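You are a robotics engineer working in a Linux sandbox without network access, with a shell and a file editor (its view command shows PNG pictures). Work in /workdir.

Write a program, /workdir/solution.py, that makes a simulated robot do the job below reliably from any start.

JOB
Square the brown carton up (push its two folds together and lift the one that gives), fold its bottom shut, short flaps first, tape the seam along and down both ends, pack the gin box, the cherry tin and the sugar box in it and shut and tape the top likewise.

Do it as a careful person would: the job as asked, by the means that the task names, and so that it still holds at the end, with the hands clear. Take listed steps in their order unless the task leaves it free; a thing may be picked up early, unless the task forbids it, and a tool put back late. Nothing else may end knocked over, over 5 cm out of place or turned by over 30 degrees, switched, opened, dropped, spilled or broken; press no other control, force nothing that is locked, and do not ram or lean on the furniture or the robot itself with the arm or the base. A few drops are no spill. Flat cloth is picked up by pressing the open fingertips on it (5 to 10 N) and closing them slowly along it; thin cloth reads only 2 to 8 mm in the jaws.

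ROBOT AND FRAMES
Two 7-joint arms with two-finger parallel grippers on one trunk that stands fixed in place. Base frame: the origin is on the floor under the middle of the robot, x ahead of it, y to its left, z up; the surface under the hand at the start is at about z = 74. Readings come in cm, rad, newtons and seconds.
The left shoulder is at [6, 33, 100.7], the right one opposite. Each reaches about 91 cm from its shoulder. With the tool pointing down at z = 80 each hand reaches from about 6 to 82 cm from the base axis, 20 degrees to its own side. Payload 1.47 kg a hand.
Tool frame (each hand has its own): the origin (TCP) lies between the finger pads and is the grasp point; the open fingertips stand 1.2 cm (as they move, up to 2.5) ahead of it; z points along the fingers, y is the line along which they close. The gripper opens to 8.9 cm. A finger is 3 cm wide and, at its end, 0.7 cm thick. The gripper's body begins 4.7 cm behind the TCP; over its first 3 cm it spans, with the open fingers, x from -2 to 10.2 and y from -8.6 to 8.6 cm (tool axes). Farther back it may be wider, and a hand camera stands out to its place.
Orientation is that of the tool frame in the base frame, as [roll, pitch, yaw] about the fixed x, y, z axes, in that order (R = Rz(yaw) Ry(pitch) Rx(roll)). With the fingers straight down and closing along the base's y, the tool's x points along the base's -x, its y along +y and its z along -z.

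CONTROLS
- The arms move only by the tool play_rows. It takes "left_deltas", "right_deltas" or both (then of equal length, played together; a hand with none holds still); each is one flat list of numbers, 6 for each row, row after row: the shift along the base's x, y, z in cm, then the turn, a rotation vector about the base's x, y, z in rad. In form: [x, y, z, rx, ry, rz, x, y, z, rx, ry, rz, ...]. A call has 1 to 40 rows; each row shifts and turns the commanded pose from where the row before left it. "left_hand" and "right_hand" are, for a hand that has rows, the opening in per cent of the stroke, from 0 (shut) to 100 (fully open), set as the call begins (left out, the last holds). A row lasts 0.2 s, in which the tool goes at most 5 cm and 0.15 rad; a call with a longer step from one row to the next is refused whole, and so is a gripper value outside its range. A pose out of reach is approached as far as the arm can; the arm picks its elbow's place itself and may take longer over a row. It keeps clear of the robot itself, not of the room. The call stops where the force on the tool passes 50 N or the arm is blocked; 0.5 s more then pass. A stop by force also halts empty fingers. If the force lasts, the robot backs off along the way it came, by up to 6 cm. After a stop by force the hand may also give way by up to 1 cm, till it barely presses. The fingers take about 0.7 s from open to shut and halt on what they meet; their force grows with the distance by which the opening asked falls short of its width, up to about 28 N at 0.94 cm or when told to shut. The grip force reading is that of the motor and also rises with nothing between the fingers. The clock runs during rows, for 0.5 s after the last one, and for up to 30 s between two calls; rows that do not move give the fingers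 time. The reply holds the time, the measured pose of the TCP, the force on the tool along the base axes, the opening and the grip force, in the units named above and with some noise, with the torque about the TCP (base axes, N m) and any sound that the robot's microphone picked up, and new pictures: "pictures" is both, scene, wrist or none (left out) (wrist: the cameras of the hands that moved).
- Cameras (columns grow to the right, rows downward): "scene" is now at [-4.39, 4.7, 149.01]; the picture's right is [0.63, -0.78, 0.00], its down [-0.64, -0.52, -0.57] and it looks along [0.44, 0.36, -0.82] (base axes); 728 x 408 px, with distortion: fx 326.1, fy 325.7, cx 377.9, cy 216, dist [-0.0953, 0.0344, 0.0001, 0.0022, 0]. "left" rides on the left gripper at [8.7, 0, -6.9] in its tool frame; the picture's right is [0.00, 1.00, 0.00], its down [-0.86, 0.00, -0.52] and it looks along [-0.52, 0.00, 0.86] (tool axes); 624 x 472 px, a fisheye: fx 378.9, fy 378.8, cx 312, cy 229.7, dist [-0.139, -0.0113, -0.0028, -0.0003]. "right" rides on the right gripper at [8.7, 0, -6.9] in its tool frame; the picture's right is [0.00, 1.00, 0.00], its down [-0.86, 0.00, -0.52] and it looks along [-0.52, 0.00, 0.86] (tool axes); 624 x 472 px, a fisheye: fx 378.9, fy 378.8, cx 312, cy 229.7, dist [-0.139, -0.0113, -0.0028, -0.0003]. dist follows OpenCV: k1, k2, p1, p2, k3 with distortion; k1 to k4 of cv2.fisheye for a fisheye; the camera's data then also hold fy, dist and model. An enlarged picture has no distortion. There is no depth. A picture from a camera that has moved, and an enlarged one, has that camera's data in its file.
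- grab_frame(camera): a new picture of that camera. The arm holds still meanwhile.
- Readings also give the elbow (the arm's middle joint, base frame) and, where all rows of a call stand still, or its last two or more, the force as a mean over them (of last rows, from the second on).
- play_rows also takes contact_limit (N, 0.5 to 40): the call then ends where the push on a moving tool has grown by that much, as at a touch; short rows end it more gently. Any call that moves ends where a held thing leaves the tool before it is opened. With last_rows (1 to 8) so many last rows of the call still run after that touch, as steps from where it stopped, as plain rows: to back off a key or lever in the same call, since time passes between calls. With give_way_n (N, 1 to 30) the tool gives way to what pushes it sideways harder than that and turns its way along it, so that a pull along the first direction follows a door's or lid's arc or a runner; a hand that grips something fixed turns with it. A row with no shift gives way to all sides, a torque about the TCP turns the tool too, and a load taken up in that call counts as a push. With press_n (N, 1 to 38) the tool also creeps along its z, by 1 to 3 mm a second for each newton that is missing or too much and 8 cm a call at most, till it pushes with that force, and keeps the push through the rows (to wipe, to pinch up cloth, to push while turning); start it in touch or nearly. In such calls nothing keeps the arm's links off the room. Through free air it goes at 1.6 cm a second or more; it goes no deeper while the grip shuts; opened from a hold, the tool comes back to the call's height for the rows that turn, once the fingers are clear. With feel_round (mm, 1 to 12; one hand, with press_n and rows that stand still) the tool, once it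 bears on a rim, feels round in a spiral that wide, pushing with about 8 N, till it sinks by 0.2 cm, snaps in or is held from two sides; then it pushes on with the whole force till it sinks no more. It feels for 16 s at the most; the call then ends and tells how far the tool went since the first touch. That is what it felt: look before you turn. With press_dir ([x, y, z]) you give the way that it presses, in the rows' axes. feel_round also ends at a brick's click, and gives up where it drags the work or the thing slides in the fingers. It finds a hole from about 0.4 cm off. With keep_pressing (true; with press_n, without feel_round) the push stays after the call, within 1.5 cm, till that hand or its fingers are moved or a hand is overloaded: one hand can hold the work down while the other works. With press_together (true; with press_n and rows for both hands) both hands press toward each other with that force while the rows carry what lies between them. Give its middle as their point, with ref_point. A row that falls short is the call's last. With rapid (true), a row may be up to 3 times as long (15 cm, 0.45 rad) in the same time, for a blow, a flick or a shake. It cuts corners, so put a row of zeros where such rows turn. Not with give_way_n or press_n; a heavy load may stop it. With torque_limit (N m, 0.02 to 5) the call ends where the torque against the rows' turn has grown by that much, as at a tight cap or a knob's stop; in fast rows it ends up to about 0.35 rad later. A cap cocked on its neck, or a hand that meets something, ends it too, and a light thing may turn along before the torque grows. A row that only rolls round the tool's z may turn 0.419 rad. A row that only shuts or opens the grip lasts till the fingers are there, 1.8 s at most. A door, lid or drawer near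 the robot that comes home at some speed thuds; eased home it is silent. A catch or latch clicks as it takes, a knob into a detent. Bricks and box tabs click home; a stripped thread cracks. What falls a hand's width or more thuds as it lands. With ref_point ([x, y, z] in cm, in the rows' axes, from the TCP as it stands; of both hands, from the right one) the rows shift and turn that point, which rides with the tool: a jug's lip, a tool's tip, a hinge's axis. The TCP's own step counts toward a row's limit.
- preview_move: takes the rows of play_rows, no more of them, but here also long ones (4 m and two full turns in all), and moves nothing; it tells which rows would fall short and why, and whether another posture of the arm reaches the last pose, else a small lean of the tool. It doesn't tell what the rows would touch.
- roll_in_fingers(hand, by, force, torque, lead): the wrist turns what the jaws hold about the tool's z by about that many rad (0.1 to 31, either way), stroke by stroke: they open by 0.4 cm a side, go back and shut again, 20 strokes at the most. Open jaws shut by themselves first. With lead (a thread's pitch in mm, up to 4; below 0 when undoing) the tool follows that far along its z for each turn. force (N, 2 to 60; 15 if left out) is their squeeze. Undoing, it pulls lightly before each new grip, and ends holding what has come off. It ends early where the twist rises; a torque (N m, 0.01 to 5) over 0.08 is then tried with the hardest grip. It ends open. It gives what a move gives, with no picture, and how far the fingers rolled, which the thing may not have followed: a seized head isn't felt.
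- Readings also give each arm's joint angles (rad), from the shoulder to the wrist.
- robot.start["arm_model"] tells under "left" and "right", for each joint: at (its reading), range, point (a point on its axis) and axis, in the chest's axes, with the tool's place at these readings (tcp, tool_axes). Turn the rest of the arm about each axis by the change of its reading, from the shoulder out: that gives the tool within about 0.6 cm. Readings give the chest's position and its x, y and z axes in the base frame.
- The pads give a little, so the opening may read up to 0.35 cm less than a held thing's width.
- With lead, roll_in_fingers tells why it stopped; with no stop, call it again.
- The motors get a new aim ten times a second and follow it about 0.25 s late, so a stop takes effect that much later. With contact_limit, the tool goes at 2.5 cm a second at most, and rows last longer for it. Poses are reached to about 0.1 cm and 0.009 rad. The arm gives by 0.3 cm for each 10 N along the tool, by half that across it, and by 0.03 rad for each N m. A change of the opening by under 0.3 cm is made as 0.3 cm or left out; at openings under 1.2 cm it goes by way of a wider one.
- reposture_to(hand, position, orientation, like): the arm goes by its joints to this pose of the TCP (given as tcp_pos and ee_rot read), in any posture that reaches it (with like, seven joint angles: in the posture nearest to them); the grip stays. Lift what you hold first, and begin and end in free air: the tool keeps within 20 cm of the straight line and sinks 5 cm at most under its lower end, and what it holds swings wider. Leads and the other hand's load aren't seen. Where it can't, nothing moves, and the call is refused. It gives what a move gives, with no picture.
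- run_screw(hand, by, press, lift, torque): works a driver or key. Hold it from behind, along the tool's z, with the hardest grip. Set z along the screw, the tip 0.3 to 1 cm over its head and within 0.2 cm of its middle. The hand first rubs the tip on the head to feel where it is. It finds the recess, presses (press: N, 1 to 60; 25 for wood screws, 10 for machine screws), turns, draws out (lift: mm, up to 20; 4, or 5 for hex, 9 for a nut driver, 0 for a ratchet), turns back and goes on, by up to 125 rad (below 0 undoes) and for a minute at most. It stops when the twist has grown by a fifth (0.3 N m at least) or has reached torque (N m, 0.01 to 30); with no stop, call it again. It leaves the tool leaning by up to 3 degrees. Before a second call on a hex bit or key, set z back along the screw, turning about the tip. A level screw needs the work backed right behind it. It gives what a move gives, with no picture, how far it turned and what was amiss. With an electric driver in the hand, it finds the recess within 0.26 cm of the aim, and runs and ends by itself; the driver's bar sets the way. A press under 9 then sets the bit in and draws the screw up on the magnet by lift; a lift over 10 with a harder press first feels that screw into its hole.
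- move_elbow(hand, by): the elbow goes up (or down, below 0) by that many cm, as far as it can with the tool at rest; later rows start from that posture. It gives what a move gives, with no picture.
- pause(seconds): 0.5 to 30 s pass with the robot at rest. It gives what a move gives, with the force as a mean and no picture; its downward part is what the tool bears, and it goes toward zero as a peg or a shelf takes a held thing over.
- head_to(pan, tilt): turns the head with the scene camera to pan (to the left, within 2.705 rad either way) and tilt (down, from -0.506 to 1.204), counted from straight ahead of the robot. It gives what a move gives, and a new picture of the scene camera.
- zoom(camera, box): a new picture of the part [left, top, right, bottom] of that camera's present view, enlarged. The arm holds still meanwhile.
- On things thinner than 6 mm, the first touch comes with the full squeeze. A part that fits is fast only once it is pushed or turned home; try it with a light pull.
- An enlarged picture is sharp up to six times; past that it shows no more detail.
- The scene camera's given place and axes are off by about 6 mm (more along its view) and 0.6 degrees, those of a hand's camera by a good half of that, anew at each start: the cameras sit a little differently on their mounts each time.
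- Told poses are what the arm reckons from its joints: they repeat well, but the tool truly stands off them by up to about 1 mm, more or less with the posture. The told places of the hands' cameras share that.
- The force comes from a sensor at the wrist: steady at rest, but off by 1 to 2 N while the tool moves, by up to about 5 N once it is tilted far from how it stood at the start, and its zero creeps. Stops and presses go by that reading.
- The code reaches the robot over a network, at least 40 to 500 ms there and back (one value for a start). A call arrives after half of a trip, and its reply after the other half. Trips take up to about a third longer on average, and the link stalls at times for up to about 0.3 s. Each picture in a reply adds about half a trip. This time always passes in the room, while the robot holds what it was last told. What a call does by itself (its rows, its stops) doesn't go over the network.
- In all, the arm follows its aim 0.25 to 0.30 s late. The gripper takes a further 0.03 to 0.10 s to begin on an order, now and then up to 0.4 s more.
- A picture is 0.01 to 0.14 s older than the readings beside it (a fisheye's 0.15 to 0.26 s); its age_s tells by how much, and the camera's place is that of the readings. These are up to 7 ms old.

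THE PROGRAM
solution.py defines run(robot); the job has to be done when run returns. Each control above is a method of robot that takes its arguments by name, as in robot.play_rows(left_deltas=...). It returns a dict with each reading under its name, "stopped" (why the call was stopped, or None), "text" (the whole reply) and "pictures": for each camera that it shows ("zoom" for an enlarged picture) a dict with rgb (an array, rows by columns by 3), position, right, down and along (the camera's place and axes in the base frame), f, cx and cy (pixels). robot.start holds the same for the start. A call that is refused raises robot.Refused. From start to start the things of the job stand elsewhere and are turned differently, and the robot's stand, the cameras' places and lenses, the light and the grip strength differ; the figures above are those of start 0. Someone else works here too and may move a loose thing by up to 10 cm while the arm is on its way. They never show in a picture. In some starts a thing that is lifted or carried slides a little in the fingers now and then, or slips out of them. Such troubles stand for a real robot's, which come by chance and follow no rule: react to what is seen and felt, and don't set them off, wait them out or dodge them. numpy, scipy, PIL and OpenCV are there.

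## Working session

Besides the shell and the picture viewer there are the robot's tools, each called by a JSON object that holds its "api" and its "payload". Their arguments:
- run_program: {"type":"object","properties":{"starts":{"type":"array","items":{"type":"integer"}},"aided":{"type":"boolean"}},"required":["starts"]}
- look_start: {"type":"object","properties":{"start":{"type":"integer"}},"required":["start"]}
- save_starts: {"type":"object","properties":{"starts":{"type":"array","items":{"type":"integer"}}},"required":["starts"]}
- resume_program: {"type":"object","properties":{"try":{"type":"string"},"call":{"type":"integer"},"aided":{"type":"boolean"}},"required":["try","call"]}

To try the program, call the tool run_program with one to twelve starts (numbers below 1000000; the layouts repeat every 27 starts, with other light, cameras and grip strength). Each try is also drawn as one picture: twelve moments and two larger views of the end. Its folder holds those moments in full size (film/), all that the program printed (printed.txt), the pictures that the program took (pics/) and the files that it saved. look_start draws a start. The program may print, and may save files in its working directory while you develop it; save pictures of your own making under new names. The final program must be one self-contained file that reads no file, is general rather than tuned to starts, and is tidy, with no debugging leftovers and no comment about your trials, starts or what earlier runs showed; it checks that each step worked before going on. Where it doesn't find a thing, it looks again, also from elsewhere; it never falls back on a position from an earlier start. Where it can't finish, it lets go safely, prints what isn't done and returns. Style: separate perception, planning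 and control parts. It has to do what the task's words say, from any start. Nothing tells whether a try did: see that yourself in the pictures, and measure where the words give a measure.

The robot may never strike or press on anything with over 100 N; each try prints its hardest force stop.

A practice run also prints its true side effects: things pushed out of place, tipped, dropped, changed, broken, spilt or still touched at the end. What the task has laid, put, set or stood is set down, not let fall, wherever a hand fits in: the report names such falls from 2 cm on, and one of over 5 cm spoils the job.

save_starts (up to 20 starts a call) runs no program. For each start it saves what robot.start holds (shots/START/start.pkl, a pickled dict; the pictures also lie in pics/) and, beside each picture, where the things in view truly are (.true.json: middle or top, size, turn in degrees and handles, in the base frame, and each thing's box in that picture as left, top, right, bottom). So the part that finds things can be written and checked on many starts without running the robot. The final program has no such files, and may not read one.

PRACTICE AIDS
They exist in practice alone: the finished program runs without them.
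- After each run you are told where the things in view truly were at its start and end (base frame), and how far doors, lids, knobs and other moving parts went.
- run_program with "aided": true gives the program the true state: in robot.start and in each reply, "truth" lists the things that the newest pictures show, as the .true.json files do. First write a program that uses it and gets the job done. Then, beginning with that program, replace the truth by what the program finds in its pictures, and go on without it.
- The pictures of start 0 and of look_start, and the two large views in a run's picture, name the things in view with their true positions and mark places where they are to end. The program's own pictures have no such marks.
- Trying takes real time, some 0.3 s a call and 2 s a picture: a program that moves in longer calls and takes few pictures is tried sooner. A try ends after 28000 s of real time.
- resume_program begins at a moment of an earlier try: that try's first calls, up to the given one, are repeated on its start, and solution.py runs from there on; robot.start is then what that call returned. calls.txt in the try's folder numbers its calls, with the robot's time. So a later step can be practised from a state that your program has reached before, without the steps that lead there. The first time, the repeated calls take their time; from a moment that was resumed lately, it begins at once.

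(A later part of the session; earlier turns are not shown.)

```bash
cd /workdir; ls runs/070_start56 runs/070_start52; wc -l runs/070_start5[26]/log.txt; tail -n 90 runs/070_start56/log.txt | cut -c1-230
```

```text
runs/070_start52:
calls.txt
ck0.pkl
ck1.pkl
ck2.pkl
ck3.pkl
ck4.pkl
ck5.pkl
ck6.pkl
film
film.png
log.txt
pics
printed.txt
solution.py

runs/070_start56:
calls.txt
ck0.pkl
ck1.pkl
ck2.pkl
ck3.pkl
ck4.pkl
ck5.pkl
film
film.png
log.txt
pics
printed.txt
solution.py
  376 runs/070_start52/log.txt
  208 runs/070_start56/log.txt
  584 total
  gun ([60.6, -21.4, 76.9], 9.0, 0, [[51.7, -24.6, 76.9]])
find tape gun (51.8 -24.7 9.9) 0.94 False False
sight tape gun (51.8 -24.7 9.9) (52.4 -24.5 9.4) 0.8 0.05
STOP stopped in row 2 (right hand): the force on the tool changed by as much as was asked; the commanded pose now lies on the row's line, as far along as the tool got
at t 363.4 | l [23.0, 32.01, 115.98] F[0.2, -0.2, 0.1] w2.0 | r [56.78, -23.7, 80.0] F[-0.7, -0.2, 1.3] w5.43
Beginning a step anew: something is in the way of a hand.
Traceback (most recent call last):
  File "solution.py", line 2002, in take_gun
    hands.ease(plan['down'], 5, slack=1.0)
    ~~~~~~~~~~^^^^^^^^^^^^^^^^^^^^^^^^^^^^
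  File "solution.py", line 1361, in ease
    raise Trouble('something is in the way of a hand')
<run_path>.Trouble: something is in the way of a hand

TROUBLE t 363.4 | l [23.0, 32.01, 115.98] F[0.2, -0.2, 0.1] w2.0 | r [56.78, -23.7, 80.0] F[-0.7, -0.2, 1.3] w5.43
  # TROUBLE fB=48 lB=90 lW=88 rB=90 rW=88 | ([49.8, -2.5, 87.1], 1.0, 90)
carton (50.3 5.5 0.5) -> (50.4 5.5 0.7) q0.89 h0.00 k1.00 err 0.47 -0.16 z87.1 yaw 1.4
find tape gun (51.8 -24.6 9.6) 0.94 False False
choose [4.96]
tug (51.8 -24.6 9.6) (54.0 -24.2 10.0) (0, 180)
tug t 393.5 | l [23.0, 32.01, 115.98] F[-0.1, 0.0, 0.1] w2.0 | r [50.71, -24.82, 77.45] F[-1.2, -2.1, 2.1] w2.19
  gun ([60.6, -21.3, 76.9], 10.0, 0, [[51.7, -24.7, 76.9]])
tugged t 394.9 | l [23.0, 32.01, 115.98] F[-0.2, 0.0, 0.0] w2.0 | r [50.67, -24.89, 77.64] F[-0.7, -0.5, -2.5] w2.19
  gun ([60.6, -21.3, 77.0], 10.0, 1, [[51.7, -24.7, 77.1]])
  gun ([60.6, -21.4, 76.9], 10.0, 0, [[51.7, -24.7, 76.9]])
find tape gun (51.7 -24.7 10.3) 0.94 False False
sight tape gun (51.7 -24.7 10.3) (52.4 -24.5 9.7) 0.8 0.05
STOP stopped in row 2 (right hand): the force on the tool changed by as much as was asked; the commanded pose now lies on the row's line, as far along as the tool got
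at t 414.2 | l [23.0, 32.01, 115.98] F[0.0, -0.2, 0.2] w2.0 | r [56.75, -23.65, 80.02] F[-0.1, 0.5, 1.1] w5.43
Beginning a step anew: something is in the way of a hand.
Traceback (most recent call last):
  File "solution.py", line 2002, in take_gun
    hands.ease(plan['down'], 5, slack=1.0)
    ~~~~~~~~~~^^^^^^^^^^^^^^^^^^^^^^^^^^^^
  File "solution.py", line 1361, in ease
    raise Trouble('something is in the way of a hand')
<run_path>.Trouble: something is in the way of a hand

TROUBLE t 414.2 | l [23.0, 32.01, 115.98] F[0.0, -0.2, 0.2] w2.0 | r [56.75, -23.65, 80.02] F[-0.1, 0.5, 1.1] w5.43
  # TROUBLE fB=48 lB=90 lW=88 rB=90 rW=88 | ([49.8, -2.5, 87.1], 1.0, 90)
carton (50.4 5.5 0.7) -> (50.4 5.5 0.8) q0.89 h0.00 k1.00 err 0.52 -0.16 z87.1 yaw 1.5
find tape gun (51.8 -24.7 10.1) 0.94 False False
choose [4.95]
tug (51.8 -24.7 10.1) (54.0 -24.2 10.0) (0, 180)
tug t 444.2 | l [23.0, 32.01, 115.98] F[-0.2, -0.3, 0.4] w2.0 | r [50.75, -24.88, 77.38] F[-0.9, -0.9, 0.2] w2.19
  gun ([60.6, -21.4, 76.9], 10.0, 0, [[51.7, -24.7, 76.9]])
tugged t 445.5 | l [23.01, 32.01, 115.98] F[0.0, -0.2, 0.2] w2.0 | r [50.78, -24.86, 77.66] F[-0.4, -0.6, -2.9] w2.19
  gun ([60.6, -21.4, 77.1], 10.0, 1, [[51.7, -24.7, 77.2]])
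  gun ([60.6, -21.4, 76.9], 10.0, 0, [[51.7, -24.7, 76.9]])
find tape gun (51.8 -24.7 9.9) 0.94 False False
sight tape gun (51.8 -24.7 9.9) (52.5 -24.5 9.7) 0.8 0.05
STOP stopped in row 2 (right hand): the force on the tool changed by as much as was asked; the commanded pose now lies on the row's line, as far along as the tool got
at t 464.9 | l [23.0, 32.01, 115.98] F[-0.3, -0.4, 0.2] w2.0 | r [56.92, -23.85, 80.03] F[-0.5, 0.7, 0.8] w5.48
Beginning a step anew: something is in the way of a hand.
Traceback (most recent call last):
  File "solution.py", line 2002, in take_gun
    hands.ease(plan['down'], 5, slack=1.0)
    ~~~~~~~~~~^^^^^^^^^^^^^^^^^^^^^^^^^^^^
  File "solution.py", line 1361, in ease
    raise Trouble('something is in the way of a hand')
<run_path>.Trouble: something is in the way of a hand

TROUBLE t 464.9 | l [23.0, 32.01, 115.98] F[-0.3, -0.4, 0.2] w2.0 | r [56.92, -23.85, 80.03] F[-0.5, 0.7, 0.8] w5.48
  # TROUBLE fB=48 lB=90 lW=88 rB=90 rW=88 | ([49.8, -2.5, 87.1], 1.0, 90)
carton (50.4 5.5 0.8) -> (50.4 5.5 0.7) q0.89 h0.00 k1.00 err 0.47 -0.18 z87.1 yaw 1.4
find tape gun (51.9 -24.6 10.0) 0.94 False False
choose [4.86]
tug (51.9 -24.6 10.0) (54.0 -24.2 10.0) (0, 180)
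tug t 495.1 | l [23.0, 32.01, 115.98] F[0.1, -0.2, 0.5] w2.0 | r [50.96, -24.78, 77.45] F[-0.5, -0.9, 0.1] w2.19
  gun ([60.7, -21.3, 76.9], 10.0, 0, [[51.8, -24.6, 76.9]])
tugged t 496.4 | l [23.0, 32.02, 115.98] F[0.1, -0.2, 0.6] w2.0 | r [50.79, -24.84, 77.72] F[-0.4, -0.6, -3.1] w2.19
  gun ([60.6, -21.3, 77.0], 10.0, 1, [[51.7, -24.7, 77.2]])
  gun ([60.6, -21.4, 76.9], 10.0, 0, [[51.7, -24.7, 76.9]])
find tape gun (51.7 -24.8 10.5) 0.94 False False
sight tape gun (51.7 -24.8 10.5) (52.5 -24.5 10.1) 0.8 0.05
STOP stopped in row 2 (right hand): the force on the tool changed by as much as was asked; the commanded pose now lies on the row's line, as far along as the tool got
at t 516.1 | l [23.0, 32.01, 115.98] F[-0.1, -0.4, 0.4] w2.0 | r [56.86, -23.72, 80.12] F[-0.5, 0.6, 0.7] w5.48
Traceback (most recent call last):
  File "solution.py", line 2038, in tape
    seat = self.take_gun()
  File "solution.py", line 2002, in take_gun
    hands.ease(plan['down'], 5, slack=1.0)
    ~~~~~~~~~~^^^^^^^^^^^^^^^^^^^^^^^^^^^^
  File "solution.py", line 1361, in ease
    raise Trouble('something is in the way of a hand')
<run_path>.Trouble: something is in the way of a hand

  # FAILED fB=48 lB=90 lW=88 rB=90 rW=88 | ([49.8, -2.5, 87.1], 1.0, 90)
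FAILED in 6 tape
END after 6 tape call 252 real 848
```

```bash
cd /workdir; head -n 118 runs/070_start56/log.txt | cut -c1-200 | grep -v "^ *File\|^Traceback\|~~\|raise Trouble\|^$" | tail -n 75; ls runs/070_start56/pics | tail -n 50 | grep png | tr '\n' ' '
```

```text
leave t 94.4 | l [51.48, 20.1, 92.55] F[-1.5, -0.1, 0.6] w0.0 | r [50.45, -13.26, 92.13] F[-1.9, -2.7, 12.2] w0.0
  #  bW=96 lW=84 rW=84 | ([50.8, 1.3, 74.2], -92.0, 0)
bend t 99.5 | l [51.44, 20.03, 92.52] F[-1.6, -0.2, 0.5] w0.0 | r [50.91, 0.35, 87.74] F[-2.1, -6.2, 15.2] w0.0
  #  bW=45 lW=135 rW=135 | ([50.9, 2.0, 74.2], -93.0, 0)
identify 0 (50.9 1.4 -2.5) [0.91 0.6 ] [1.   0.85]
== 2 stand_up call 60 t 110.0
choose [-3.37 -2.62  0.91  1.03  0.84  1.17 -4.69  1.59]
swing left 1.43 [ 2.52  1.01 -2.9   2.17  0.22  1.96 -0.67] 2
swing left 1.25 [ 2.04  0.45 -2.01  2.34  1.07  0.98  0.88] 2
carton (50.9 1.4 -2.5) -> (50.9 1.7 -1.1) q0.90 h0.00 k1.00 err 0.42 -0.04 z82.4 yaw 0.8
clamp t 130.4 | l [50.79, 16.28, 83.87] F[-1.9, 6.7, 0.6] w5.08 | r [50.22, -12.88, 83.79] F[-1.0, -7.4, 1.2] w5.05
lower t 136.5 | l [48.01, 14.74, 87.59] F[-2.8, 12.1, 1.7] w5.05 | r [47.89, -14.38, 87.55] F[-2.1, -10.7, -2.5] w5.05
carton (46.5 0.2 0.0) -> (46.8 -0.1 -0.2) q0.88 h0.00 k0.99 err 0.52 -0.31 z87.1 yaw 0.1
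== 3 fold_short_flaps call 72 t 139.3
choose [4.07]
carton (46.8 -0.1 -0.2) -> (46.7 -0.1 0.3) q0.88 h0.00 k1.00 err 0.45 -0.30 z87.1 yaw 0.5
bent t 158.7 | l [46.67, 8.68, 90.6] F[-1.0, -2.2, 2.8] w0.0 | r [46.79, -8.73, 90.52] F[-0.2, 1.7, 3.1] w0.0
  #  bW=90 lB=151 lW=90 rB=151 rW=90 | ([38.0, 0.0, 87.1], -91.0, 90)
== 4 turn_for_taping call 83 t 167.0
choose [5.3]
choose [7.29]
carton (46.7 -0.1 -89.7) -> (46.6 -0.4 -90.8) q0.96 h0.10 k0.99 err 0.37 -0.40 z87.1 yaw -0.4
turned t 191.5 | l [22.98, 32.02, 116.01] F[-0.2, 0.1, -0.2] w0.0 | r [50.24, -2.23, 100.23] F[-0.7, -0.7, -0.3] w0.35
carton (50.0 6.0 1.2) -> (50.4 5.5 0.7) q0.87 h0.01 k0.97 err 0.44 -0.37 z87.1 yaw -0.3
== 5 fold_long_flaps call 95 t 194.7
choose [2.84 4.01]
carton (50.4 5.5 0.7) -> (50.5 5.5 0.3) q0.86 h0.00 k1.00 err 0.49 -0.38 z87.1 yaw -0.6
bent t 210.5 | l [50.44, 9.53, 95.27] F[0.8, 0.5, 7.7] w0.0 | r [50.43, 1.67, 95.29] F[0.1, -1.6, 7.2] w0.0
  #  bB=89 bW=92 fB=89 lB=90 lW=88 rB=90 rW=88 | ([49.9, -2.5, 87.1], 1.0, 90)
== 6 tape call 104 t 215.3
carton (50.5 5.5 0.3) -> (50.3 5.4 0.3) q0.89 h0.00 k1.00 err 0.41 -0.22 z87.1 yaw 1.0
sight tape gun (52.2 -28.7 5.7) (52.8 -28.5 5.3) 0.81 0.05
STOP stopped in row 2 (right hand): the force on the tool changed by as much as was asked; the commanded pose now lies on the row's line, as far along as the tool got
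at t 232.8 | l [23.0, 32.01, 115.98] F[-0.3, 0.2, -0.1] w0.0 | r [57.25, -28.04, 79.88] F[-1.6, 0.4, 1.0] w5.51
Beginning a step anew: something is in the way of a hand.
    hands.ease(plan['down'], 5, slack=1.0)
<run_path>.Trouble: something is in the way of a hand
TROUBLE t 232.8 | l [23.0, 32.01, 115.98] F[-0.3, 0.2, -0.1] w0.0 | r [57.25, -28.04, 79.88] F[-1.6, 0.4, 1.0] w5.51
  # TROUBLE bB=48 fB=48 lB=90 lW=88 rB=90 rW=88 | ([49.8, -2.5, 87.1], 1.0, 90)
carton (50.3 5.4 0.3) -> (50.4 5.5 0.6) q0.89 h0.00 k1.00 err 0.49 -0.18 z87.1 yaw 1.3
sight tape gun (52.8 -28.5 5.3) (53.0 -28.5 5.2) 0.8 0.06
STOP stopped in row 2 (right hand): the force on the tool changed by as much as was asked; the commanded pose now lies on the row's line, as far along as the tool got
at t 259.9 | l [23.0, 32.01, 115.98] F[-0.5, -0.2, 0.2] w2.0 | r [57.37, -28.15, 80.0] F[-0.4, 0.7, 1.0] w5.51
Beginning a step anew: something is in the way of a hand.
    hands.ease(plan['down'], 5, slack=1.0)
<run_path>.Trouble: something is in the way of a hand
TROUBLE t 259.9 | l [23.0, 32.01, 115.98] F[-0.5, -0.2, 0.2] w2.0 | r [57.37, -28.15, 80.0] F[-0.4, 0.7, 1.0] w5.51
  # TROUBLE bB=48 fB=48 lB=90 lW=88 rB=90 rW=88 | ([49.8, -2.5, 87.1], 1.0, 90)
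carton (50.4 5.5 0.6) -> (50.4 5.4 0.5) q0.89 h0.00 k1.00 err 0.45 -0.22 z87.1 yaw 1.2
find tape gun (52.3 -28.6 5.4) 0.94 False False
choose [4.94]
tug (52.3 -28.6 5.4) (54.5 -28.2 10.0) (0, 180)
tug t 289.8 | l [23.0, 32.01, 115.98] F[-0.1, 0.1, 0.1] w2.0 | r [51.23, -28.58, 77.42] F[-0.8, -1.6, 1.2] w2.19
  gun ([61.1, -25.1, 76.9], 10.0, 0, [[52.2, -28.4, 76.9]])
TRUE MOVE 137 red tape gun [ 61.1 -25.1  76.9] [ 60.5 -21.2  77.1] 10.0 1
tugged t 292.5 | l [23.01, 32.01, 115.98] F[-0.1, -0.1, 0.0] w2.0 | r [50.63, -24.78, 77.77] F[-1.7, -1.2, -2.5] w2.19
  gun ([60.5, -21.2, 77.1], 10.0, 1, [[51.6, -24.6, 77.2]])
  gun ([60.5, -21.4, 76.9], 10.0, 0, [[51.6, -24.7, 76.9]])
find tape gun (51.7 -24.7 10.1) 0.94 False False
sight tape gun (51.7 -24.7 10.1) (52.3 -24.5 9.8) 0.8 0.05
STOP stopped in row 2 (right hand): the force on the tool changed by as much as was asked; the commanded pose now lies on the row's line, as far along as the tool got
at t 312.5 | l [23.0, 32.01, 115.98] F[-0.4, -0.3, 0.1] w2.0 | r [56.64, -23.72, 79.91] F[-1.5, 0.5, 1.2] w5.48
Beginning a step anew: something is in the way of a hand.
    hands.ease(plan['down'], 5, slack=1.0)
<run_path>.Trouble: something is in the way of a hand
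TROUBLE t 312.5 | l [23.0, 32.01, 115.98] F[-0.4, -0.3, 0.1] w2.0 | r [56.64, -23.72, 79.91] F[-1.5, 0.5, 1.2] w5.48
  # TROUBLE fB=48 lB=90 lW=88 rB=90 rW=88 | ([49.8, -2.5, 87.1], 1.0, 90)
carton (50.4 5.4 0.5) -> (50.3 5.5 0.5) q0.89 h0.00 k1.00 err 0.43 -0.15 z87.1 yaw 1.2
find tape gun (51.7 -24.7 10.1) 0.94 False False
choose [5.]
tug (51.7 -24.7 10.1) (54.0 -24.2 10.0) (0, 180)
tug t 342.5 | l [23.0, 32.01, 115.98] F[-0.2, -0.1, 0.1] w2.0 | r [50.68, -24.83, 77.42] F[-1.0, -0.9, 0.1] w2.19
  gun ([60.5, -21.4, 76.9], 10.0, 0, [[51.6, -24.7, 76.9]])
tugged t 343.8 | l [23.01, 32.01, 115.98] F[-0.2, 0.0, 0.1] w2.0 | r [50.74, -24.87, 77.74] F[-0.3, -0.5, -3.6] w2.19
  gun ([60.6, -21.4, 77.0], 10.0, 1, [[51.7, -24.7, 77.2]])
212_right.png 216_scene.png 218_scene.png 221_scene.png 223_zoom.png 226_right.png 229_scene.png 233_zoom.png 234_zoom.png 237_right.png 242_scene.png 244_scene.png 247_scene.png 249_zoom.png 252_right.png 255_scene.png 259_zoom.png 260_zoom.png 263_right.png 268_scene.png 270_scene.png 273_scene.png 275_zoom.png 278_right.png 281_scene.png 
```

```bash
cd /workdir; cat src/p0_base.py; sed -n 1,330p src/p1_see.py
```

```text
"""Make up a flat carton, tape its bottom, pack three goods in it, and tape its top.

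Parts: geometry, perception (pictures to poses), planning (poses and arm postures),
control (moves and touches) and the job's steps. Lengths in cm, forces in N, base frame.
"""
import re
from contextlib import suppress
from dataclasses import dataclass
from functools import partial
from itertools import cycle

import cv2
import numpy as np
from scipy import ndimage, optimize
from scipy.spatial.transform import Rotation

# ================================================================ geometry

X, Y, Z = np.eye(3)
HANDS = ('left', 'right')
TABLE = 74.0


class Trouble(Exception):
    """A step cannot be carried out, or did not work."""


def unit(v):
    v = np.asarray(v, float)
    return v / np.linalg.norm(v)


def cos(degrees):
    return np.cos(np.radians(degrees))


def sin(degrees):
    return np.sin(np.radians(degrees))


def turn(axis, degrees):
    return Rotation.from_rotvec(unit(axis) * np.radians(degrees)).as_matrix()


def rotvec(matrix):
    return Rotation.from_matrix(matrix).as_rotvec()


def heading(degrees):
    return np.array([cos(degrees), sin(degrees), 0.0])


def bearing(v):
    return float(np.degrees(np.arctan2(v[1], v[0])))


def wrap(degrees, period=360.0):
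    return (degrees + period / 2) % period - period / 2


def at_height(p, z):
    return np.array([p[0], p[1], z])


def frame(z, x):
    """Tool axes with the fingers along z and the camera's side toward x."""
    z = unit(z)
    x = unit(np.asarray(x, float) - z * np.dot(x, z))
    return np.column_stack([x, np.cross(z, x), z])


def shifted(pose, by):
    return pose[0] + by, pose[1]


def backed(pose, by):
    """The pose drawn back along its fingers."""
    return shifted(pose, -pose[1][:, 2] * by)


def between(a, b, share):
    spin = Rotation.from_rotvec(rotvec(b[1] @ a[1].T) * share).as_matrix()
    return a[0] + (b[0] - a[0]) * share, spin @ a[1]


def gap(a, b):
    """Distance (cm) and angle (rad) between two poses."""
    return np.linalg.norm(b[0] - a[0]), np.linalg.norm(rotvec(b[1] @ a[1].T))


# ================================================================ perception

class View:
    """A picture with its camera. fix (shift, turn; in the mount's axes) corrects the camera's told place;
    edges are the x of the table's front edge and the y of its left one."""

    def __init__(self, picture, fix, edges, mount=None):
        self.rgb = cv2.GaussianBlur(picture['rgb'].astype(np.float32), (0, 0), 0.7)
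        axes = np.array([picture[k] for k in ('right', 'down', 'along')], float).T
        self.mount = axes if mount is None else mount
        self.place = np.array(picture['position'], float) + self.mount @ fix[:3]
        self.axes = Rotation.from_rotvec(self.mount @ fix[3:]).as_matrix() @ axes
        self.focal = np.array([picture['f'], picture.get('fy', picture['f'])])
        self.middle = np.array([picture['cx'], picture['cy']]) - 0.5
        self.dist, self.fisheye = picture.get('dist'), picture.get('model') == 'fisheye'
        self.front, left = edges
        table = plane(self.front + np.arange(2, 47, 0.5), left - np.arange(2, 81, 0.5), TABLE)
        self.grey = table_grey(self.colours(table))

    def project(self, points):
        x, y, z = np.moveaxis((np.asarray(points, float) - self.place) @ self.axes, -1, 0)
        k = self.dist
        if self.fisheye:
            r = np.hypot(x, y) + 1e-9
            t = np.arctan2(r, z)
            scale = np.where(t < 1.0, t * np.polyval([k[3], k[2], k[1], k[0], 1], t * t), 9) / r
            u, v = x * scale, y * scale
        else:
            u, v = x / np.maximum(z, 1e-3), y / np.maximum(z, 1e-3)
            if k is not None:
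                r2 = u * u + v * v
                g = np.polyval([k[4], k[1], k[0], 1], r2)
                u, v = (u * g + 2 * k[2] * u * v + k[3] * (r2 + 2 * u * u),
                        v * g + k[2] * (r2 + 2 * v * v) + 2 * k[3] * u * v)
        return np.stack([u, v], -1) * self.focal + self.middle

    def at_level(self, points, z):
        """Where the lines of sight through the points reach the height z."""
        sight = points - self.place
        return self.place + sight * ((z - self.place[2]) / sight[..., 2:])

    def colours(self, points):
        """The colours at a grid of points; NaN outside the picture."""
        pixels = np.clip(self.project(points), -9, 9999).astype(np.float32)
        return cv2.remap(self.rgb, pixels[..., 0], pixels[..., 1], cv2.INTER_LINEAR, borderValue=(np.nan,) * 3)


def plane(xs, ys, z):
    return np.stack([*np.meshgrid(xs, ys, indexing='ij'), np.full((len(xs), len(ys)), z)], -1)


def table_grey(colours):
    """The table's colour: the commonest of the nearly colourless ones."""
    c = colours.reshape(-1, 3)
    c = c[np.isfinite(c[:, 0])]
    c = c[(c.min(1) > 0.72 * c.max(1)) & (c.max(1) > 40) & (c.max(1) < 215)]
    if len(c) < 50:
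        return np.full(3, 110.0)
    return np.median(c, 0)


def shades(colours, grey):
    """Hue (degrees), saturation and brightness, all against the table's grey."""
    return np.moveaxis(cv2.cvtColor(np.nan_to_num(colours / grey).astype(np.float32), cv2.COLOR_RGB2HSV), -1, 0)


def block(size, centre):
    signs = np.array([[i, j, k] for i in (-1, 1) for j in (-1, 1) for k in (-1, 1)])
    return np.asarray(centre, float) + signs * np.asarray(size) / 2


def drum(radius, height, centre):
    return np.array([centre + heading(a) * radius + Z * s * height / 2 for a in range(0, 360, 18) for s in (-1, 1)])


@dataclass
class Spot:
    """Where a thing stands on the table; its own x axis points along yaw (degrees)."""
    x: float
    y: float
    yaw: float

    @property
    def foot(self):
        return np.array([self.x, self.y, TABLE])

    @property
    def along(self):
        return heading(self.yaw)

    @property
    def across(self):
        return heading(self.yaw + 90)

    def world(self, points):
        return self.foot + np.asarray(points, float) @ np.array([self.along, self.across, Z])

    def local(self, points):
        return (points - self.foot) @ np.array([self.along, self.across, Z]).T

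    def toward(self, other, share):
        return Spot(self.x + (other.x - self.x) * share, self.y + (other.y - self.y) * share,
                    self.yaw + (other.yaw - self.yaw) * share)

    def distance(self, other):
        return float(np.hypot(self.x - other.x, self.y - other.y))


@dataclass
class Shape:
    """A thing's convex parts in its own frame, and its colours: (hue from, hue to, saturation from, to)."""
    parts: list
    colours: list
    period: float = 180.0

    @property
    def points(self):
        return np.vstack(self.parts)

    def likeness(self, colours, grey):
        """From 1 where a pixel has the thing's colour to -1 where it has not; 0 where it is too dark to tell."""
        hue, saturation, value = shades(colours, grey)
        like = np.full(hue.shape, -1.0, np.float32)
        for low, high, pale, deep in self.colours:
            inside = ((high - low) / 2 - np.abs(wrap(hue - (low + high) / 2))) / 4
            like = np.maximum(like, np.minimum.reduce([inside, (saturation / pale - 1) * 2, (deep - saturation) * 20]))
        return np.minimum(like, 1) * np.clip((value - 0.22) / 0.15, 0, 1)


class Gun(Shape):
    """The tape gun in one of its stances: with its axes, and its handle's middle that high over the table."""

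    def __init__(self, axes, height, parts):
        super().__init__([part @ axes.T + Z * height for part in parts], [TAPE, RED], 360)
        self.axes, self.height = axes, height


CARD, TAPE, RED = (18, 48, 0.24, 0.85), (20, 45, 0.56, 2), (-20, 14, 0.4, 2)
GOODS = {'gin box': (12.5, 5.5, 3.4), 'sugar box': (8.5, 5.0, 3.5), 'cherry tin': (5.6, 5.6, 4.0)}
GUN, ROLL = 'tape gun', np.array([12.95, 2.57, 0.35])    # places on the gun count from its handle's middle
HUB, HUB_RADIUS = np.array([12.95, 2.57, 2.75]), 3.4     # the top of the roll's hub
GUN_PARTS = [drum(5.3, 4.8, ROLL), block((13, 2.0, 3.0), (0.3, 0, 0))]
RIGHT_SIDE_UP = Gun(np.eye(3), 2.9, GUN_PARTS)
ON_EDGE = Gun(turn(Y, 48) @ turn(X, -90), 16.7, GUN_PARTS)    # standing on its roll and its roller
# On the gun's wrong side, a steel plate hides all but the handle and a segment of the roll.
UPTURNED = Gun(turn(X, 180), 2.8, [GUN_PARTS[0][GUN_PARTS[0][:, 1] > 3.3], block((11.6, 2.0, 3.0), (-0.4, 0, 0))])
SHAPES = {
    'gin box': Shape([block(GOODS['gin box'], Z * 1.7)], [(80, 190, 0.09, 2), (42, 84, 0.2, 2)]),
    'sugar box': Shape([block(GOODS['sugar box'], Z * 1.75)], [(205, 250, 0.2, 2)]),
    'cherry tin': Shape([drum(2.8, 4.0, Z * 2)], [(-35, 20, 0.18, 2), (14, 45, 0.3, 2)], 1),
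    GUN: RIGHT_SIDE_UP,
}

FOLD, WALL = 20.0, 16.0                           # from the flat carton's middle to each fold; a short wall's length
LONG, SHORT, FLAP, SKIN = 12.2, 8.2, 8.0, 0.18    # middle to the end and side walls, a flap, half the card
SHORT_HINGE, LONG_HINGE = 4.7, 5.1                # from the carton's middle toward an open end
# Where the carton's long axis, short axis and the end being worked on point, as seen from its spot.
LYING, CROSSWISE = np.array([Y, -Z, -X]).T, np.array([Y, -X, Z]).T
LENGTHWISE, ON_END = np.eye(3), np.array([Z, Y, -X]).T
# How far an end's flaps are bent inward: the left and the right short one, the left and the right long one.
OPEN, SHORTS_FOLDED, ONE_LONG_FOLDED = (0, 0, 0, 0), (90, 90, 0, 0), (90, 90, 0, 49)
FOLDED, SHUT = (90, 90, 49, 49), (90, 90, 90, 90)


class Sleeve(Shape):
    """The carton before it is square, with its short walls raised by the angle. Its spot is where it would lie flat."""

    def __init__(self, angle):
        rise = WALL * np.array([0, -cos(angle), sin(angle)])
        wall = block((26.1, 2 * FOLD - WALL, 0.35), (0, WALL / 2, 0.28))
        super().__init__([np.vstack([wall, wall + rise])], [CARD])
        self.angle = angle


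FLAT = Sleeve(2)


class Carton(Shape):
    """The squared carton in a stance, with the flaps of the end being worked on and those of its other end."""

    def __init__(self, stance, flaps, other_flaps):
        parts = [block((2 * (LONG + SKIN), 2 * (SHORT + SKIN), 2 * LONG_HINGE), np.zeros(3))]
        walls = [(X * side * LONG, Y * SHORT, SHORT_HINGE) for side in (1, -1)]
        walls += [(Y * side * SHORT, X * LONG, LONG_HINGE) for side in (1, -1)]
        for end, angles in ((Z, flaps), (-Z, other_flaps)):
            for (wall, edge, hinge), angle in zip(walls, angles):
                out = unit(wall)
                reach, face = end * cos(angle) - out * sin(angle), end * sin(angle) + out * cos(angle)
                parts.append(wall + end * hinge + reach * FLAP / 2
                             + block((2, FLAP, 2 * SKIN), np.zeros(3)) @ np.array([edge, reach, face]))
        parts = [part @ stance.T for part in parts]
        self.height = -min(part[:, 2].min() for part in parts)
        super().__init__([part + Z * self.height for part in parts], [CARD])
        self.stance, self.flaps, self.other_flaps = stance, flaps, other_flaps
        self.half = np.abs(stance) @ (LONG, SHORT, LONG_HINGE)
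        self.top = self.height + LONG_HINGE + SKIN    # of the shut flaps

    def middle(self, spot):
        return spot.foot + Z * self.height

    def with_flaps(self, flaps):
        return Carton(self.stance, flaps, self.other_flaps)


class Outline:
    """Compares a shape's outline with what one picture shows round a spot."""

    def __init__(self, view, shape, near, reach, hidden):
        points = shape.points
        self.shape, self.view, self.eye = shape, view, view.place
        self.middle = near.world((points.min(0) + points.max(0)) / 2)
        self.axes = frame(self.middle - self.eye, Y if abs(unit(self.middle - self.eye)[1]) < 0.8 else X)
        self.depth = np.linalg.norm(self.middle - self.eye)
        half = 0.62 * np.linalg.norm(np.ptp(points, axis=0)) + reach
        self.size = 280
        self.scale = self.size / 2 / half
        steps = (np.arange(self.size) - self.size / 2) / self.scale
        self.grid = self.middle + steps[None, :, None] * self.axes[:, 0] + steps[:, None, None] * self.axes[:, 1]
        colours = view.colours(self.grid)
        self.like = shape.likeness(colours, view.grey)
        discs = np.zeros(self.like.shape, np.uint8)
        for centre, radius in zip(hidden.centres, hidden.radii) if hidden else ():
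            depth = (centre - self.eye) @ self.axes[:, 2]
            if radius < depth < self.depth:
                cv2.circle(discs, tuple(self.pixels(centre).astype(int).tolist()),
                           int(radius * self.scale * self.depth / depth), 1, -1)
        self.hidden = ((discs > 0) & (self.like < 0)) | np.isnan(colours[..., 0])
        floor = view.at_level(self.grid, TABLE)[..., 0] < view.front - 1
        self.like[self.hidden | (floor & (self.like > 0))] = 0

    def pixels(self, points):
        p = (points - self.eye) @ self.axes
        return p[..., :2] / np.maximum(p[..., 2:], 1.0) * self.depth * self.scale + self.size / 2

    def mask(self, spot):
        mask = np.zeros(self.like.shape, np.uint8)
        for part in self.shape.parts:
            hull = cv2.convexHull((self.pixels(spot.world(part)) * 16).round().astype(np.int32))
            cv2.fillConvexPoly(mask, hull, 255, cv2.LINE_AA, 4)
        return mask

    def score(self, spot):
        return float(self.mask(spot).ravel() @ self.like.ravel()) / 255 / self.scale ** 2

    def quality(self, spot):
        """The share of the outline's inside that has the thing's colour, less that of a rim round it."""
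        mask = self.mask(spot) > 127
        rim = ndimage.binary_dilation(mask, iterations=max(2, int(self.scale))) & ~ndimage.binary_dilation(mask)
        seen = np.abs(self.like) > 0.3
        if (mask & seen).sum() < 0.3 * mask.sum() or not (rim & seen).any():
            return 0.0
        return float((self.like[mask & seen] > 0).mean() - 0.5 * (self.like[rim & seen] > 0).mean())

    def best_shift(self, spot, reach):
        """The spot moved, by up to reach, to where its outline holds most of the thing's colour."""
        mask = (self.mask(spot) / 255).astype(np.float32)
        sums = cv2.filter2D(self.like, -1, mask, anchor=(self.size // 2,) * 2, borderType=cv2.BORDER_CONSTANT)
        moves = (self.view.at_level(self.grid, self.middle[2]) - self.middle)[..., :2]
        sums[np.linalg.norm(moves, axis=-1) > reach] = -np.inf
        dx, dy = moves[np.unravel_index(np.argmax(sums), sums.shape)]
        return Spot(spot.x + dx, spot.y + dy, spot.yaw)


@dataclass
class Match:
    shape: Shape
    spot: Spot
    quality: float    # 1 where the outline fits perfectly
    cover: float      # how much of the picture it explains
    hidden: float     # the share of the outline that is behind the arms or outside the picture
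    kept: float       # the cover at the spot where the search began, as a share of that at this one

    def weight(self):
        return self.cover * (1 + self.quality)


def fit(view, shape, near, reach, swing, hidden=None):
    """The spot within reach (cm) and swing (degrees) of near at which the shape explains the view best."""
    wide, swing = Outline(view, shape, near, reach, hidden), min(swing, shape.period / 2)
    spot = max((wide.best_shift(Spot(near.x, near.y, near.yaw + a), reach)
                for a in np.linspace(-swing, swing, 2 * int(swing / 9) + 1)), key=wide.score)
    for scale in (1.0, 0.3):
        outline, start = Outline(view, shape, spot, 2.0, hidden), np.array([spot.x, spot.y, spot.yaw])
        simplex = start + np.vstack([np.zeros(3), np.diag([1, 1, 5])]) * scale
        spot = Spot(*optimize.minimize(lambda v: -outline.score(Spot(*v)), start, method='Nelder-Mead',
                                       options=dict(initial_simplex=simplex, xatol=0.02, fatol=0.01)).x)
    return Match(shape, spot, outline.quality(spot), cover=outline.score(spot) / outline.depth ** 2,
                 hidden=np.average(outline.hidden, weights=outline.mask(spot) + 1e-6),
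                 kept=wide.score(near) / max(wide.score(spot), 1))


def share_seen(view, name, spot, height):
    """The share of a good's top that shows its colours, if it stands at the spot, that high over the table."""
    length, width, tall = GOODS[name]
    top = plane(np.linspace(-0.35, 0.35, 12) * length, np.linspace(-0.35, 0.35, 12) * width, height + tall)
    colours = Shape([], SHAPES[name].colours[:1])
    return float((colours.likeness(view.colours(spot.world(top)), view.grey) > 0).mean())


def taped_share(view, shape, spot):
    """The shares of the seam, and of the near wall just under it, that are deeper in colour than the card beside."""
    def share(track):
        points = spot.world([[(along, across, z) for across in (-6, -5, 5, 6, -1, 0, 1)] for along, z in track])
        saturation = shades(view.colours(points), view.grey)[1]
        log('tape contrast', np.median(saturation[:, 4:], 1) - np.median(saturation[:, :4], 1))
        return float((np.median(saturation[:, 4:], 1) - np.median(saturation[:, :4], 1) > 0.08).mean())
    return (share([(along, shape.top) for along in range(-11, 12, 2)]),
            share([(-LONG - SKIN, shape.top - depth) for depth in (1.5, 2.2, 2.9, 3.6)]))


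def hub_offset(view, handle, axes):
    """How far off (cm) the red hub in the tape roll is seen, if the gun in the hand has this handle place and axes."""
    rims = np.array([[HUB + heading(angle) * (HUB_RADIUS + off) for angle in range(0, 360, 10)]
                     for off in (-0.9, -0.3, 0.3, 0.9)])

    def contrast(offset):
        red, green, blue = np.moveaxis(view.colours(handle + (rims + offset) @ axes.T), -1, 0)
        yellow = (green - blue) / (red + 5)
        return np.nansum(yellow[2:] - yellow[:2])
    rough = max((np.array([x, 0, z]) for x in np.arange(-3, 3.1, 0.5) for z in np.arange(-5, 2.1, 0.5)), key=contrast)
    return optimize.minimize(lambda offset: -contrast(offset), rough, method='Nelder-Mead',
                             options=dict(initial_simplex=rough + 0.4 * np.eye(4, 3), xatol=0.02)).x


@dataclass
class Room:
    front: float     # x of the table's front edge
    left: float      # y of the table's left edge; the window stands just beyond it
    leaflet: Spot    # the middle of the foot of the leaflet, which stands at the back
```

```bash
cd /workdir; sed -n 330,460p src/p1_see.py; grep -n "def plan_gun" -B22 -A100 src/p3_plan.py
```

```text
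    @property
    def back(self):
        return self.leaflet.x - LEAFLET * abs(sin(self.leaflet.yaw))


LEAFLET = 22.0    # half its width


def largest(mask):
    labels = ndimage.label(mask)[0]
    return labels == 1 + np.argmax(np.bincount(labels.ravel(), minlength=2)[1:])


def find_room(view):
    """The table's front and left edges and the foot of the leaflet, from the head camera."""
    xs, ys = np.arange(12, 112, 0.25), np.arange(-40, 75, 0.25)
    _, saturation, value = shades(view.colours(plane(xs, ys, TABLE)), view.grey)
    table = largest(ndimage.binary_opening((saturation < 0.14) & (value > 0.72) & (value < 1.45), iterations=2))
    if table.sum() < 15000:
        raise Trouble('the table is not to be seen')
    front = float(np.percentile(xs[table.argmax(0)][table.any(0)], 25))
    rows = table[(xs > front + 2) & (xs < front + 45)]
    left = float(np.percentile(ys[::-1][rows[:, ::-1].argmax(1)][rows.any(1)], 75))
    paper = (saturation < 0.25) & (value > 1.4) & (xs[:, None] > front + 25) & (ys < left - 6) & (ys > left - 80)
    paper = largest(ndimage.binary_opening(paper))
    if paper.sum() < 600:
        raise Trouble('the back of the table is not to be seen')
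    edge = np.column_stack([xs[paper.argmax(0)], ys])[paper.any(0)]

    def foot(yaw):
        depth = edge @ heading(yaw)[:2]
        return edge[depth < np.percentile(depth, 5) + 0.6]
    yaw = max(range(-30, 31), key=lambda yaw: len(foot(yaw)))
    return Room(front, left, Spot(*(foot(yaw).min(0) + foot(yaw).max(0)) / 2, yaw))


def search(view, shape, xs, ys):
    """Where, within the given stretch of the table, the shape's main part shows best by its main colour."""
    part = shape.parts[0]
    size, middle = np.ptp(part, axis=0), part.mean(0)
    xs, ys = np.arange(*xs, 0.4), np.arange(*ys, 0.4)
    like = Shape([part], shape.colours[:1]).likeness(view.colours(plane(xs, ys, TABLE + middle[2])), view.grey)
    like = ndimage.gaussian_filter(like, size[:2].min() / 0.4 / 3, mode='constant', cval=-1)
    i, j = np.unravel_index(np.argmax(like), like.shape)
    return Spot(xs[i] - middle[0], ys[j] - middle[1], 0.0)


def middle_of(name, spot):
    return spot.world(SHAPES[name].points.mean(0))


def search_handle(view, room):
    """The middle and the line of the reddest bar on the table."""
    xs, ys = np.arange(room.front - 12, room.front + 55, 0.5), np.arange(room.left - 100, room.left - 20, 0.5)
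    red = np.nan_to_num(view.colours(plane(xs, ys, TABLE + 3)) / view.grey) @ (1, -2, 1)
    offsets, yaws, sums = plane(*[np.arange(-7, 7.1, 0.5)] * 2, 0), range(0, 180, 10), []
    for yaw in yaws:
        along, across = np.abs(offsets @ heading(yaw)), np.abs(offsets @ heading(yaw + 90))
        bar, sides = (along < 5.5) & (across < 1), (along < 5.5) & (across > 2.3) & (across < 3.5)
        sums.append(cv2.filter2D(red, -1, bar / bar.sum() - sides / sides.sum()))
    k, i, j = np.unravel_index(np.argmax(sums), np.shape(sums))
    return Spot(xs[i], ys[j], yaws[k])


def find_thing(view, name, room, further=0):
    """Searches for the tape gun, which may lie any way round; or for a good, on the left or so much further in."""
    if name == GUN:
        bar = search_handle(view, room)
        ways_round = [Spot(bar.x, bar.y, wrap(bar.yaw + half_turn)) for half_turn in (0, 180)]
        on_table = [spot for spot in ways_round if spot.world(X * 10)[0] > room.front] or ways_round
        return max((fit(view, shape, spot, 3, 10) for shape in (SHAPES[GUN], UPTURNED) for spot in on_table),
                   key=lambda match: match.cover)
    near = search(view, SHAPES[name], (room.front, room.front + 50), (room.left - 42 - further, room.left))
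    return fit(view, SHAPES[name], near, 6, 90)


def calibrate(sightings):
    """The cameras' mount errors, from (camera, view, thing, point) sightings of the same things."""
    cameras, things = ('scene',) + HANDS, sorted({s[2] for s in sightings})
    spread = np.array([[0.6] * 3 + [0.011] * 3] + [[0.3] * 3 + [0.006] * 3] * 2)

    def misses(v):
        fixes, places = v[:18].reshape(3, 6) * spread, v[18:].reshape(-1, 2)
        out = []
        for camera, view, thing, point in sightings:
            fix = fixes[cameras.index(camera)]
            eye = view.place + view.mount @ fix[:3]
            ray = Rotation.from_rotvec(view.mount @ fix[3:]).apply(point - view.place)
            miss = ((eye + ray * (point[2] - eye[2]) / ray[2])[:2] - places[things.index(thing)]) / 0.15
            out.append(miss / (1 + miss @ miss / 4) ** 0.25)
        return np.concatenate(out + [v[:18]])

    first = {thing: point[:2] for _, _, thing, point in sightings}
    found = optimize.least_squares(misses, np.concatenate([np.zeros(18)] + [first[thing] for thing in things]))
    return dict(zip(cameras, found.x[:18].reshape(3, 6) * spread))


class Eyes:
    """Takes pictures, with the cameras' mount errors taken out."""

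    def __init__(self, robot):
        self.robot = robot
        self.fix = {camera: np.zeros(6) for camera in ('scene',) + HANDS}
        self.wide, self.edges = None, (38.0, 46.0)    # till the table has been found
        self.head_poses = cycle([(0.2, 0.9), (0.4, 0.8), (0.0, 1.0)])

    def turn_head(self):
        """Points the head at the table, each time a little differently."""
        pan, tilt = next(self.head_poses)
        self.wide = self.robot.head_to(pan=pan, tilt=tilt)['pictures']['scene']

    def head(self, points=None):
        """What the head camera sees now; enlarged round the points, if any are given."""
        if points is None:
            self.wide = self.robot.grab_frame(camera='scene')['pictures']['scene']
        wide = View(self.wide, self.fix['scene'], self.edges)
        if points is None:
            return wide
        pixels = np.clip(wide.project(points), 0, wide.rgb.shape[1::-1])
        box = [int(v) for v in (*pixels.min(0), *pixels.max(0))]
        zoom = self.robot.zoom(camera='scene', box=box)['pictures']['zoom']
        return View(zoom, self.fix['scene'], self.edges, wide.mount)

    def wrist(self, hand):
        return View(self.robot.grab_frame(camera=hand)['pictures'][hand], self.fix[hand], self.edges)
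307-
308-def seam_track(shape, spot):
309-    """The roller's way up the far wall, along the seam and down the near wall, where the gun tilts to cut."""
310-    end = LONG + SKIN
311-    tail = 4.8    # the roller has to stop short of the wall's middle
312-
313-    def mark(along, depth, slope, lean, force):
314-        return Mark(spot.world((along, 0, shape.top - depth)), spot.along * cos(slope) + Z * sin(slope),
315-                    gun_axes(spot, lean), force)
316-    return dict(far_wall=[mark(end, depth, 0, 7, force) for depth, force in ((tail, 5.5), (3, 5.1), (0.9, 4.7))],
317-                far_edge=[mark(end - 0.15, 0.3, 30, 8, 4.7), mark(end - 0.25, 0.15, 60, 10, 5)],
318-                start=[mark(end - 0.6, 0, 90, 12, 6), mark(9.5, 0, 90, 12, 8), mark(6.5, 0, 90, 12, 8)],
319-                seam=[mark(3, 0, 90, 20, 6), mark(-2, 0, 90, 32, 5.5), mark(-7, 0, 90, 44, 5.5),
320-                      mark(1 - end, 0, 90, 50, 5.5)],
321-                near_edge=[mark(0.6 - end, 0, 105, 50, 5), mark(-0.15 - end, 0.6, 110, 50, 4.5),
322-                           mark(-0.1 - end, 0.75, 135, 50, 4.5), mark(-0.6 - end, 0.4, 180, 50, 0),
323-                           mark(-0.3 - end, 1.2, 180, 50, 0)],
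324-                near_wall=[mark(-end, depth, 180, 50, 5) for depth in (1.2, 2.4, 3.7, tail)],
325-                cut=[mark(-end, tail - 0.2, 180, lean, 3.2) for lean in (45, 42, 39, 36, 33)]
326-                + [mark(-end, 4.4, 180, lean, 4.3) for lean in (42, 37, 32, 28)])
327-
328-
329:def plan_gun(gun, room):
330-    """The right hand takes the tape gun up, or lays it down."""
331-    def stage(*heights):
332-        axes = np.column_stack([gun.along, gun.across, Z]) @ GRASP_AXES
333-        return dict(right=[(gun.world(GRASP + Z * (2.9 + height)), axes) for height in heights])
334-    high = shifted(stage(22)['right'][0], X * min(0, room.back - 20 - gun.world(GRASP)[0]))
335-    return dict(over=dict(right=[high] + stage(10)['right']), near=stage(6), down=stage(0.7),
336-                up=dict(right=stage(3, 10)['right'] + [high]))
337-
338-
339-def gun_layout(home, room, yaw=0):
340-    """A place near the tape gun's own that leaves the hand room behind it."""
341-    return Spot(min(home.x + 4, 58, room.back - 29), home.y + 1 - 12 * sin(yaw), yaw)
342-
343-
344-def plan_handle(stance, gun, side, pitch, camera):
345-    """The right hand takes hold of the tape gun close behind its head, or lets go of it: from its right side (1)
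346-    or its wrong side (-1), pitched toward its nose, with the camera turned from the nose by so many degrees."""
347-    axes = turn(Z, gun.yaw) @ stance.axes @ np.diag([1, side, side])
348-    pose = (gun.world(Z * stance.height) + axes @ (np.interp(pitch, (0, 25), (3, 4)), 0, 0.2),
349-            axes @ turn(Y, -pitch) @ frame(-Z, heading(camera)))
350-    stages = dict(over=[shifted(backed(pose, 10), Z * 8), backed(pose, 10)], down=[pose],
351-                  up=[(at_height(pose[0], TABLE + 29), pose[1])])
352-    return {name: dict(right=way) for name, way in stages.items()}
353-
354-
355-def plan_tug(gun, home, pitch, camera):
356-    """The right hand takes hold of the tape gun's handle, however that is rolled, and pulls the roll toward
357-    the free side of its own place. If the gun stands on a narrow side, the hand then topples it."""
358-    way = home.world((13, 5, 0)) - gun.world((13, 0, 0))
359-    tool = turn(gun.across, -pitch) @ frame(-Z, heading(gun.yaw + camera))
360-    down = gun.world((-1, 0, 3.4)), tool
361-    pulled = shifted(down, way * min(1, 9 / np.linalg.norm(way)) + Z * 0.4)
362-    stages = dict(over=[shifted(backed(down, 9), Z * 9), backed(down, 9)], down=[down], pull=[pulled],
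363-                  topple=[(pulled[0] + Z * 1.5, turn(gun.along, 40 * np.sign(gun.along[0])) @ tool)])
364-    return {name: dict(right=way) for name, way in stages.items()}
365-
366-
367-def loose_load(stance, gun, pose):
368-    """The tape gun in the hand that has taken hold of it at the pose."""
369-    centres = [gun.world(Z * stance.height + stance.axes[:, 0] * along) for along in (13, 21)]
370-    return Load([((centre - pose[0]) @ pose[1], radius) for centre, radius in zip(centres, (7, 5))], -Z)
371-
372-
373-def plan_tape(shape, spot):
374-    """The right hand carries the tape gun over the carton, from beside it and back to there."""
375-    track = seam_track(shape, spot)
376-    first, last, aside = track['far_wall'][0], track['cut'][2], spot.across * -15
377-    beside = first.point - first.normal * 3 + aside + Z * 12
378-    main_marks = track['start'][0], *track['seam'][::3], track['near_wall'][-1], last
379-    stages = dict(slanted=[gun_pose(beside, track['near_wall'][0].axes)], upright=[gun_pose(beside, first.axes)],
380-                  above=[first.hovering(2, Z * 8)], enter=[first.hovering(1.5, Z * 4), first.hovering(1.0)],
381-                  tape=[mark.hovering(0) for mark in main_marks],
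382-                  leave=[last.hovering(2.5), last.hovering(2.5, Z * 11), last.hovering(-10, aside + Z * 12)])
383-    return {name: dict(right=way) for name, way in stages.items()}
384-
385-
386-def hand_at_gun(gun):
387-    return Bulk(Spot(*gun.world((-3, 0, 0))[:2], gun.yaw), (12, 6.5), 30)
388-
389-
390-def tape_targets(room, things):
391-    """Places for taping, the likeliest first: far from the robot the seam has to point at the right shoulder's side."""
392-    obstacles = bulks(things) + [hand_at_gun(things[GUN])]
393-    x = max(room.front + 11.5, min(50, room.back - 20))
394-    y, yaw = np.interp(x, (42, 54, 62), (10, 4, -4)), (51 - x) * 1.2
395-    targets = [Spot(x, y + dy, yaw + swing) for dy in (0, -3, 3, -6, 6, 9, 12) for swing in (0, -8, 8)]
396-    return [t for t in targets if clearance(t.world(footprint(LONG, SHORT)), obstacles) > 3] or targets
397-
398-
399-def footprint(along, across):
400-    return np.array([(x, y, 0.5) for x in np.linspace(-along, along, 14) for y in np.linspace(-across, across, 21)])
401-
402-
403-def flat_target(spot, room, obstacles):
404-    """Where the flat carton has to lie for the hands to have room at its folds."""
405-    rim = footprint(13.1, FOLD)
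406-    origin = Spot(0, 0, 0)
407-    down = plan_square(FLAT, origin, 0)['down']
408-    hands = origin.local(np.vstack([hand_points(down['left'][0], 0), hand_points(down['right'][0], 0)]))
409-    room_now = min(clearance(spot.world(rim), obstacles), 1.0)
410-    best_x = max(room.front + 8, min(48, room.back - 18))
411-
412-    def worth(target):
413-        way = min(clearance(spot.toward(target, share).world(rim), obstacles) for share in (0.25, 0.5, 0.75, 1))
414-        return (min(clearance(target.world(hands), obstacles), 2) + 5 * min(way - room_now, 0)
415-                - 0.1 * max(abs(target.x - best_x) - 3, 0) - 0.03 * max(abs(target.yaw) - 8, 0)
416-                - 0.01 * target.distance(spot) - 0.2 * (target is not spot))
417-
418-    return max([spot] + [Spot(x, spot.y + dy, spot.yaw * share) for x in np.linspace(spot.x, best_x, 4)
419-                         for dy in range(-8, 9) for share in (1, 0.6, 0.3, 0)], key=worth)
420-
421-
422-# How each good is held: how far off its middle, and how far the hand leans toward its camera.
423-HOLDS = {'gin box': (-1.4, 0), 'cherry tin': (0, 22), 'sugar box': (1.5, 0)}
424-# Their places on the carton's floor (along, across, bearing of the camera), in the order of packing.
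425-# The hand fits between the carton's walls only aslant, which sets this pattern.
426-SLOTS = {'gin box': (-0.9, 0.7, 228), 'cherry tin': (-7.75, 2.25, -36), 'sugar box': (6.6, -2.6, 135)}
427-MIRRORS = (-1, 1), (-1, -1), (1, 1), (1, -1)    # the ways round in which it can lie
428-# The openings that each thing may read in the fingers (a good also on its side), and how far down it may reach.
429-GRIPS = {GUN: (1.9, 2.5), **{name: (height - 0.5, width + 0.5) for name, (_, width, height) in GOODS.items()}}
```

```bash
cd /workdir; head -n 16 runs/070_start56/log.txt | cut -c1-260; ls runs/070_start56/pics | grep png | tr '\n' ' '; grep -h "^sight tape" runs/069_*/log.txt runs/070_*/log.txt | wc -l
```

```text
== 0 survey call 0 t 0.0
swing left 0.25 [-1.74 -0.22  1.72  1.8   0.23  1.31 -1.65] 1
sightings 16
room 37.5 46.25 (79.0 10.6 -17.0) fix [-0.22 -0.09  0.42  0.01 -0.01  0.01] [ 0.19 -0.18  0.01  0.    0.    0.  ] [ 0.04 -0.26 -0.07  0.    0.    0.  ]
  gin box (69.2 39.6 -7.6) err 0.01 -0.32 0.44
  sugar box (44.2 33.8 -67.5) err -0.04 -0.2 0.5
  cherry tin (54.4 35.0 1.0) err -0.0 -0.27 0.05
carton (55.8 2.5 -7.1) -> (55.8 2.5 -7.1) None 
== 1 square call 23 t 41.6
flat (55.8 2.5 -7.1) (50.6 2.5 -2.1)
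choose [3.32]
carton (55.8 2.5 -7.1) -> (55.8 2.4 -7.0) q0.98 h0.01 k1.00 err 0.10 -0.16 yaw 0.0
drag t 63.2 | l [54.12, 16.92, 77.36] F[1.7, -0.3, 4.6] w0.0 | r [51.38, -11.64, 77.74] F[1.8, -0.6, 5.1] w0.0
drag t 64.4 | l [52.5, 16.93, 77.36] F[2.0, 0.2, 4.9] w0.0 | r [50.42, -11.71, 77.73] F[1.4, -0.2, 5.1] w0.0
drag t 65.6 | l [50.94, 16.93, 77.36] F[2.1, 1.0, 5.4] w0.0 | r [49.38, -11.75, 77.76] F[1.6, -0.8, 4.9] w0.0
drag t 66.8 | l [49.26, 16.93, 77.36] F[1.6, 0.7, 4.7] w0.0 | r [48.41, -11.77, 77.75] F[1.5, -0.8, 5.2] w0.0
000_left.png 000_right.png 000_scene.png 004_scene.png 005_scene.png 006_zoom.png 010_left.png 014_left.png 019_right.png 023_right.png 026_scene.png 027_zoom.png 028_scene.png 029_zoom.png 033_zoom.png 050_zoom.png 051_zoom.png 055_zoom.png 062_scene.png 066_scene.png 068_scene.png 070_scene.png 074_zoom.png 075_zoom.png 080_zoom.png 089_zoom.png 095_zoom.png 099_scene.png 103_zoom.png 108_zoom.png 117_zoom.png 120_zoom.png 124_scene.png 130_zoom.png 134_right.png 137_scene.png 143_zoom.png 146_right.png 150_scene.png 155_zoom.png 156_zoom.png 159_right.png 164_scene.png 166_scene.png 169_scene.png 171_zoom.png 174_right.png 177_scene.png 181_zoom.png 182_zoom.png 186_right.png 190_scene.png 192_scene.png 195_scene.png 197_zoom.png 200_right.png 203_scene.png 207_zoom.png 208_zoom.png 212_right.png 216_scene.png 218_scene.png 221_scene.png 223_zoom.png 226_right.png 229_scene.png 233_zoom.png 234_zoom.png 237_right.png 242_scene.png 244_scene.png 247_scene.png 249_zoom.png 252_right.png 255_scene.png 259_zoom.png 260_zoom.png 263_right.png 268_scene.png 270_scene.png 273_scene.png 275_zoom.png 278_right.png 281_scene.png 109
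```

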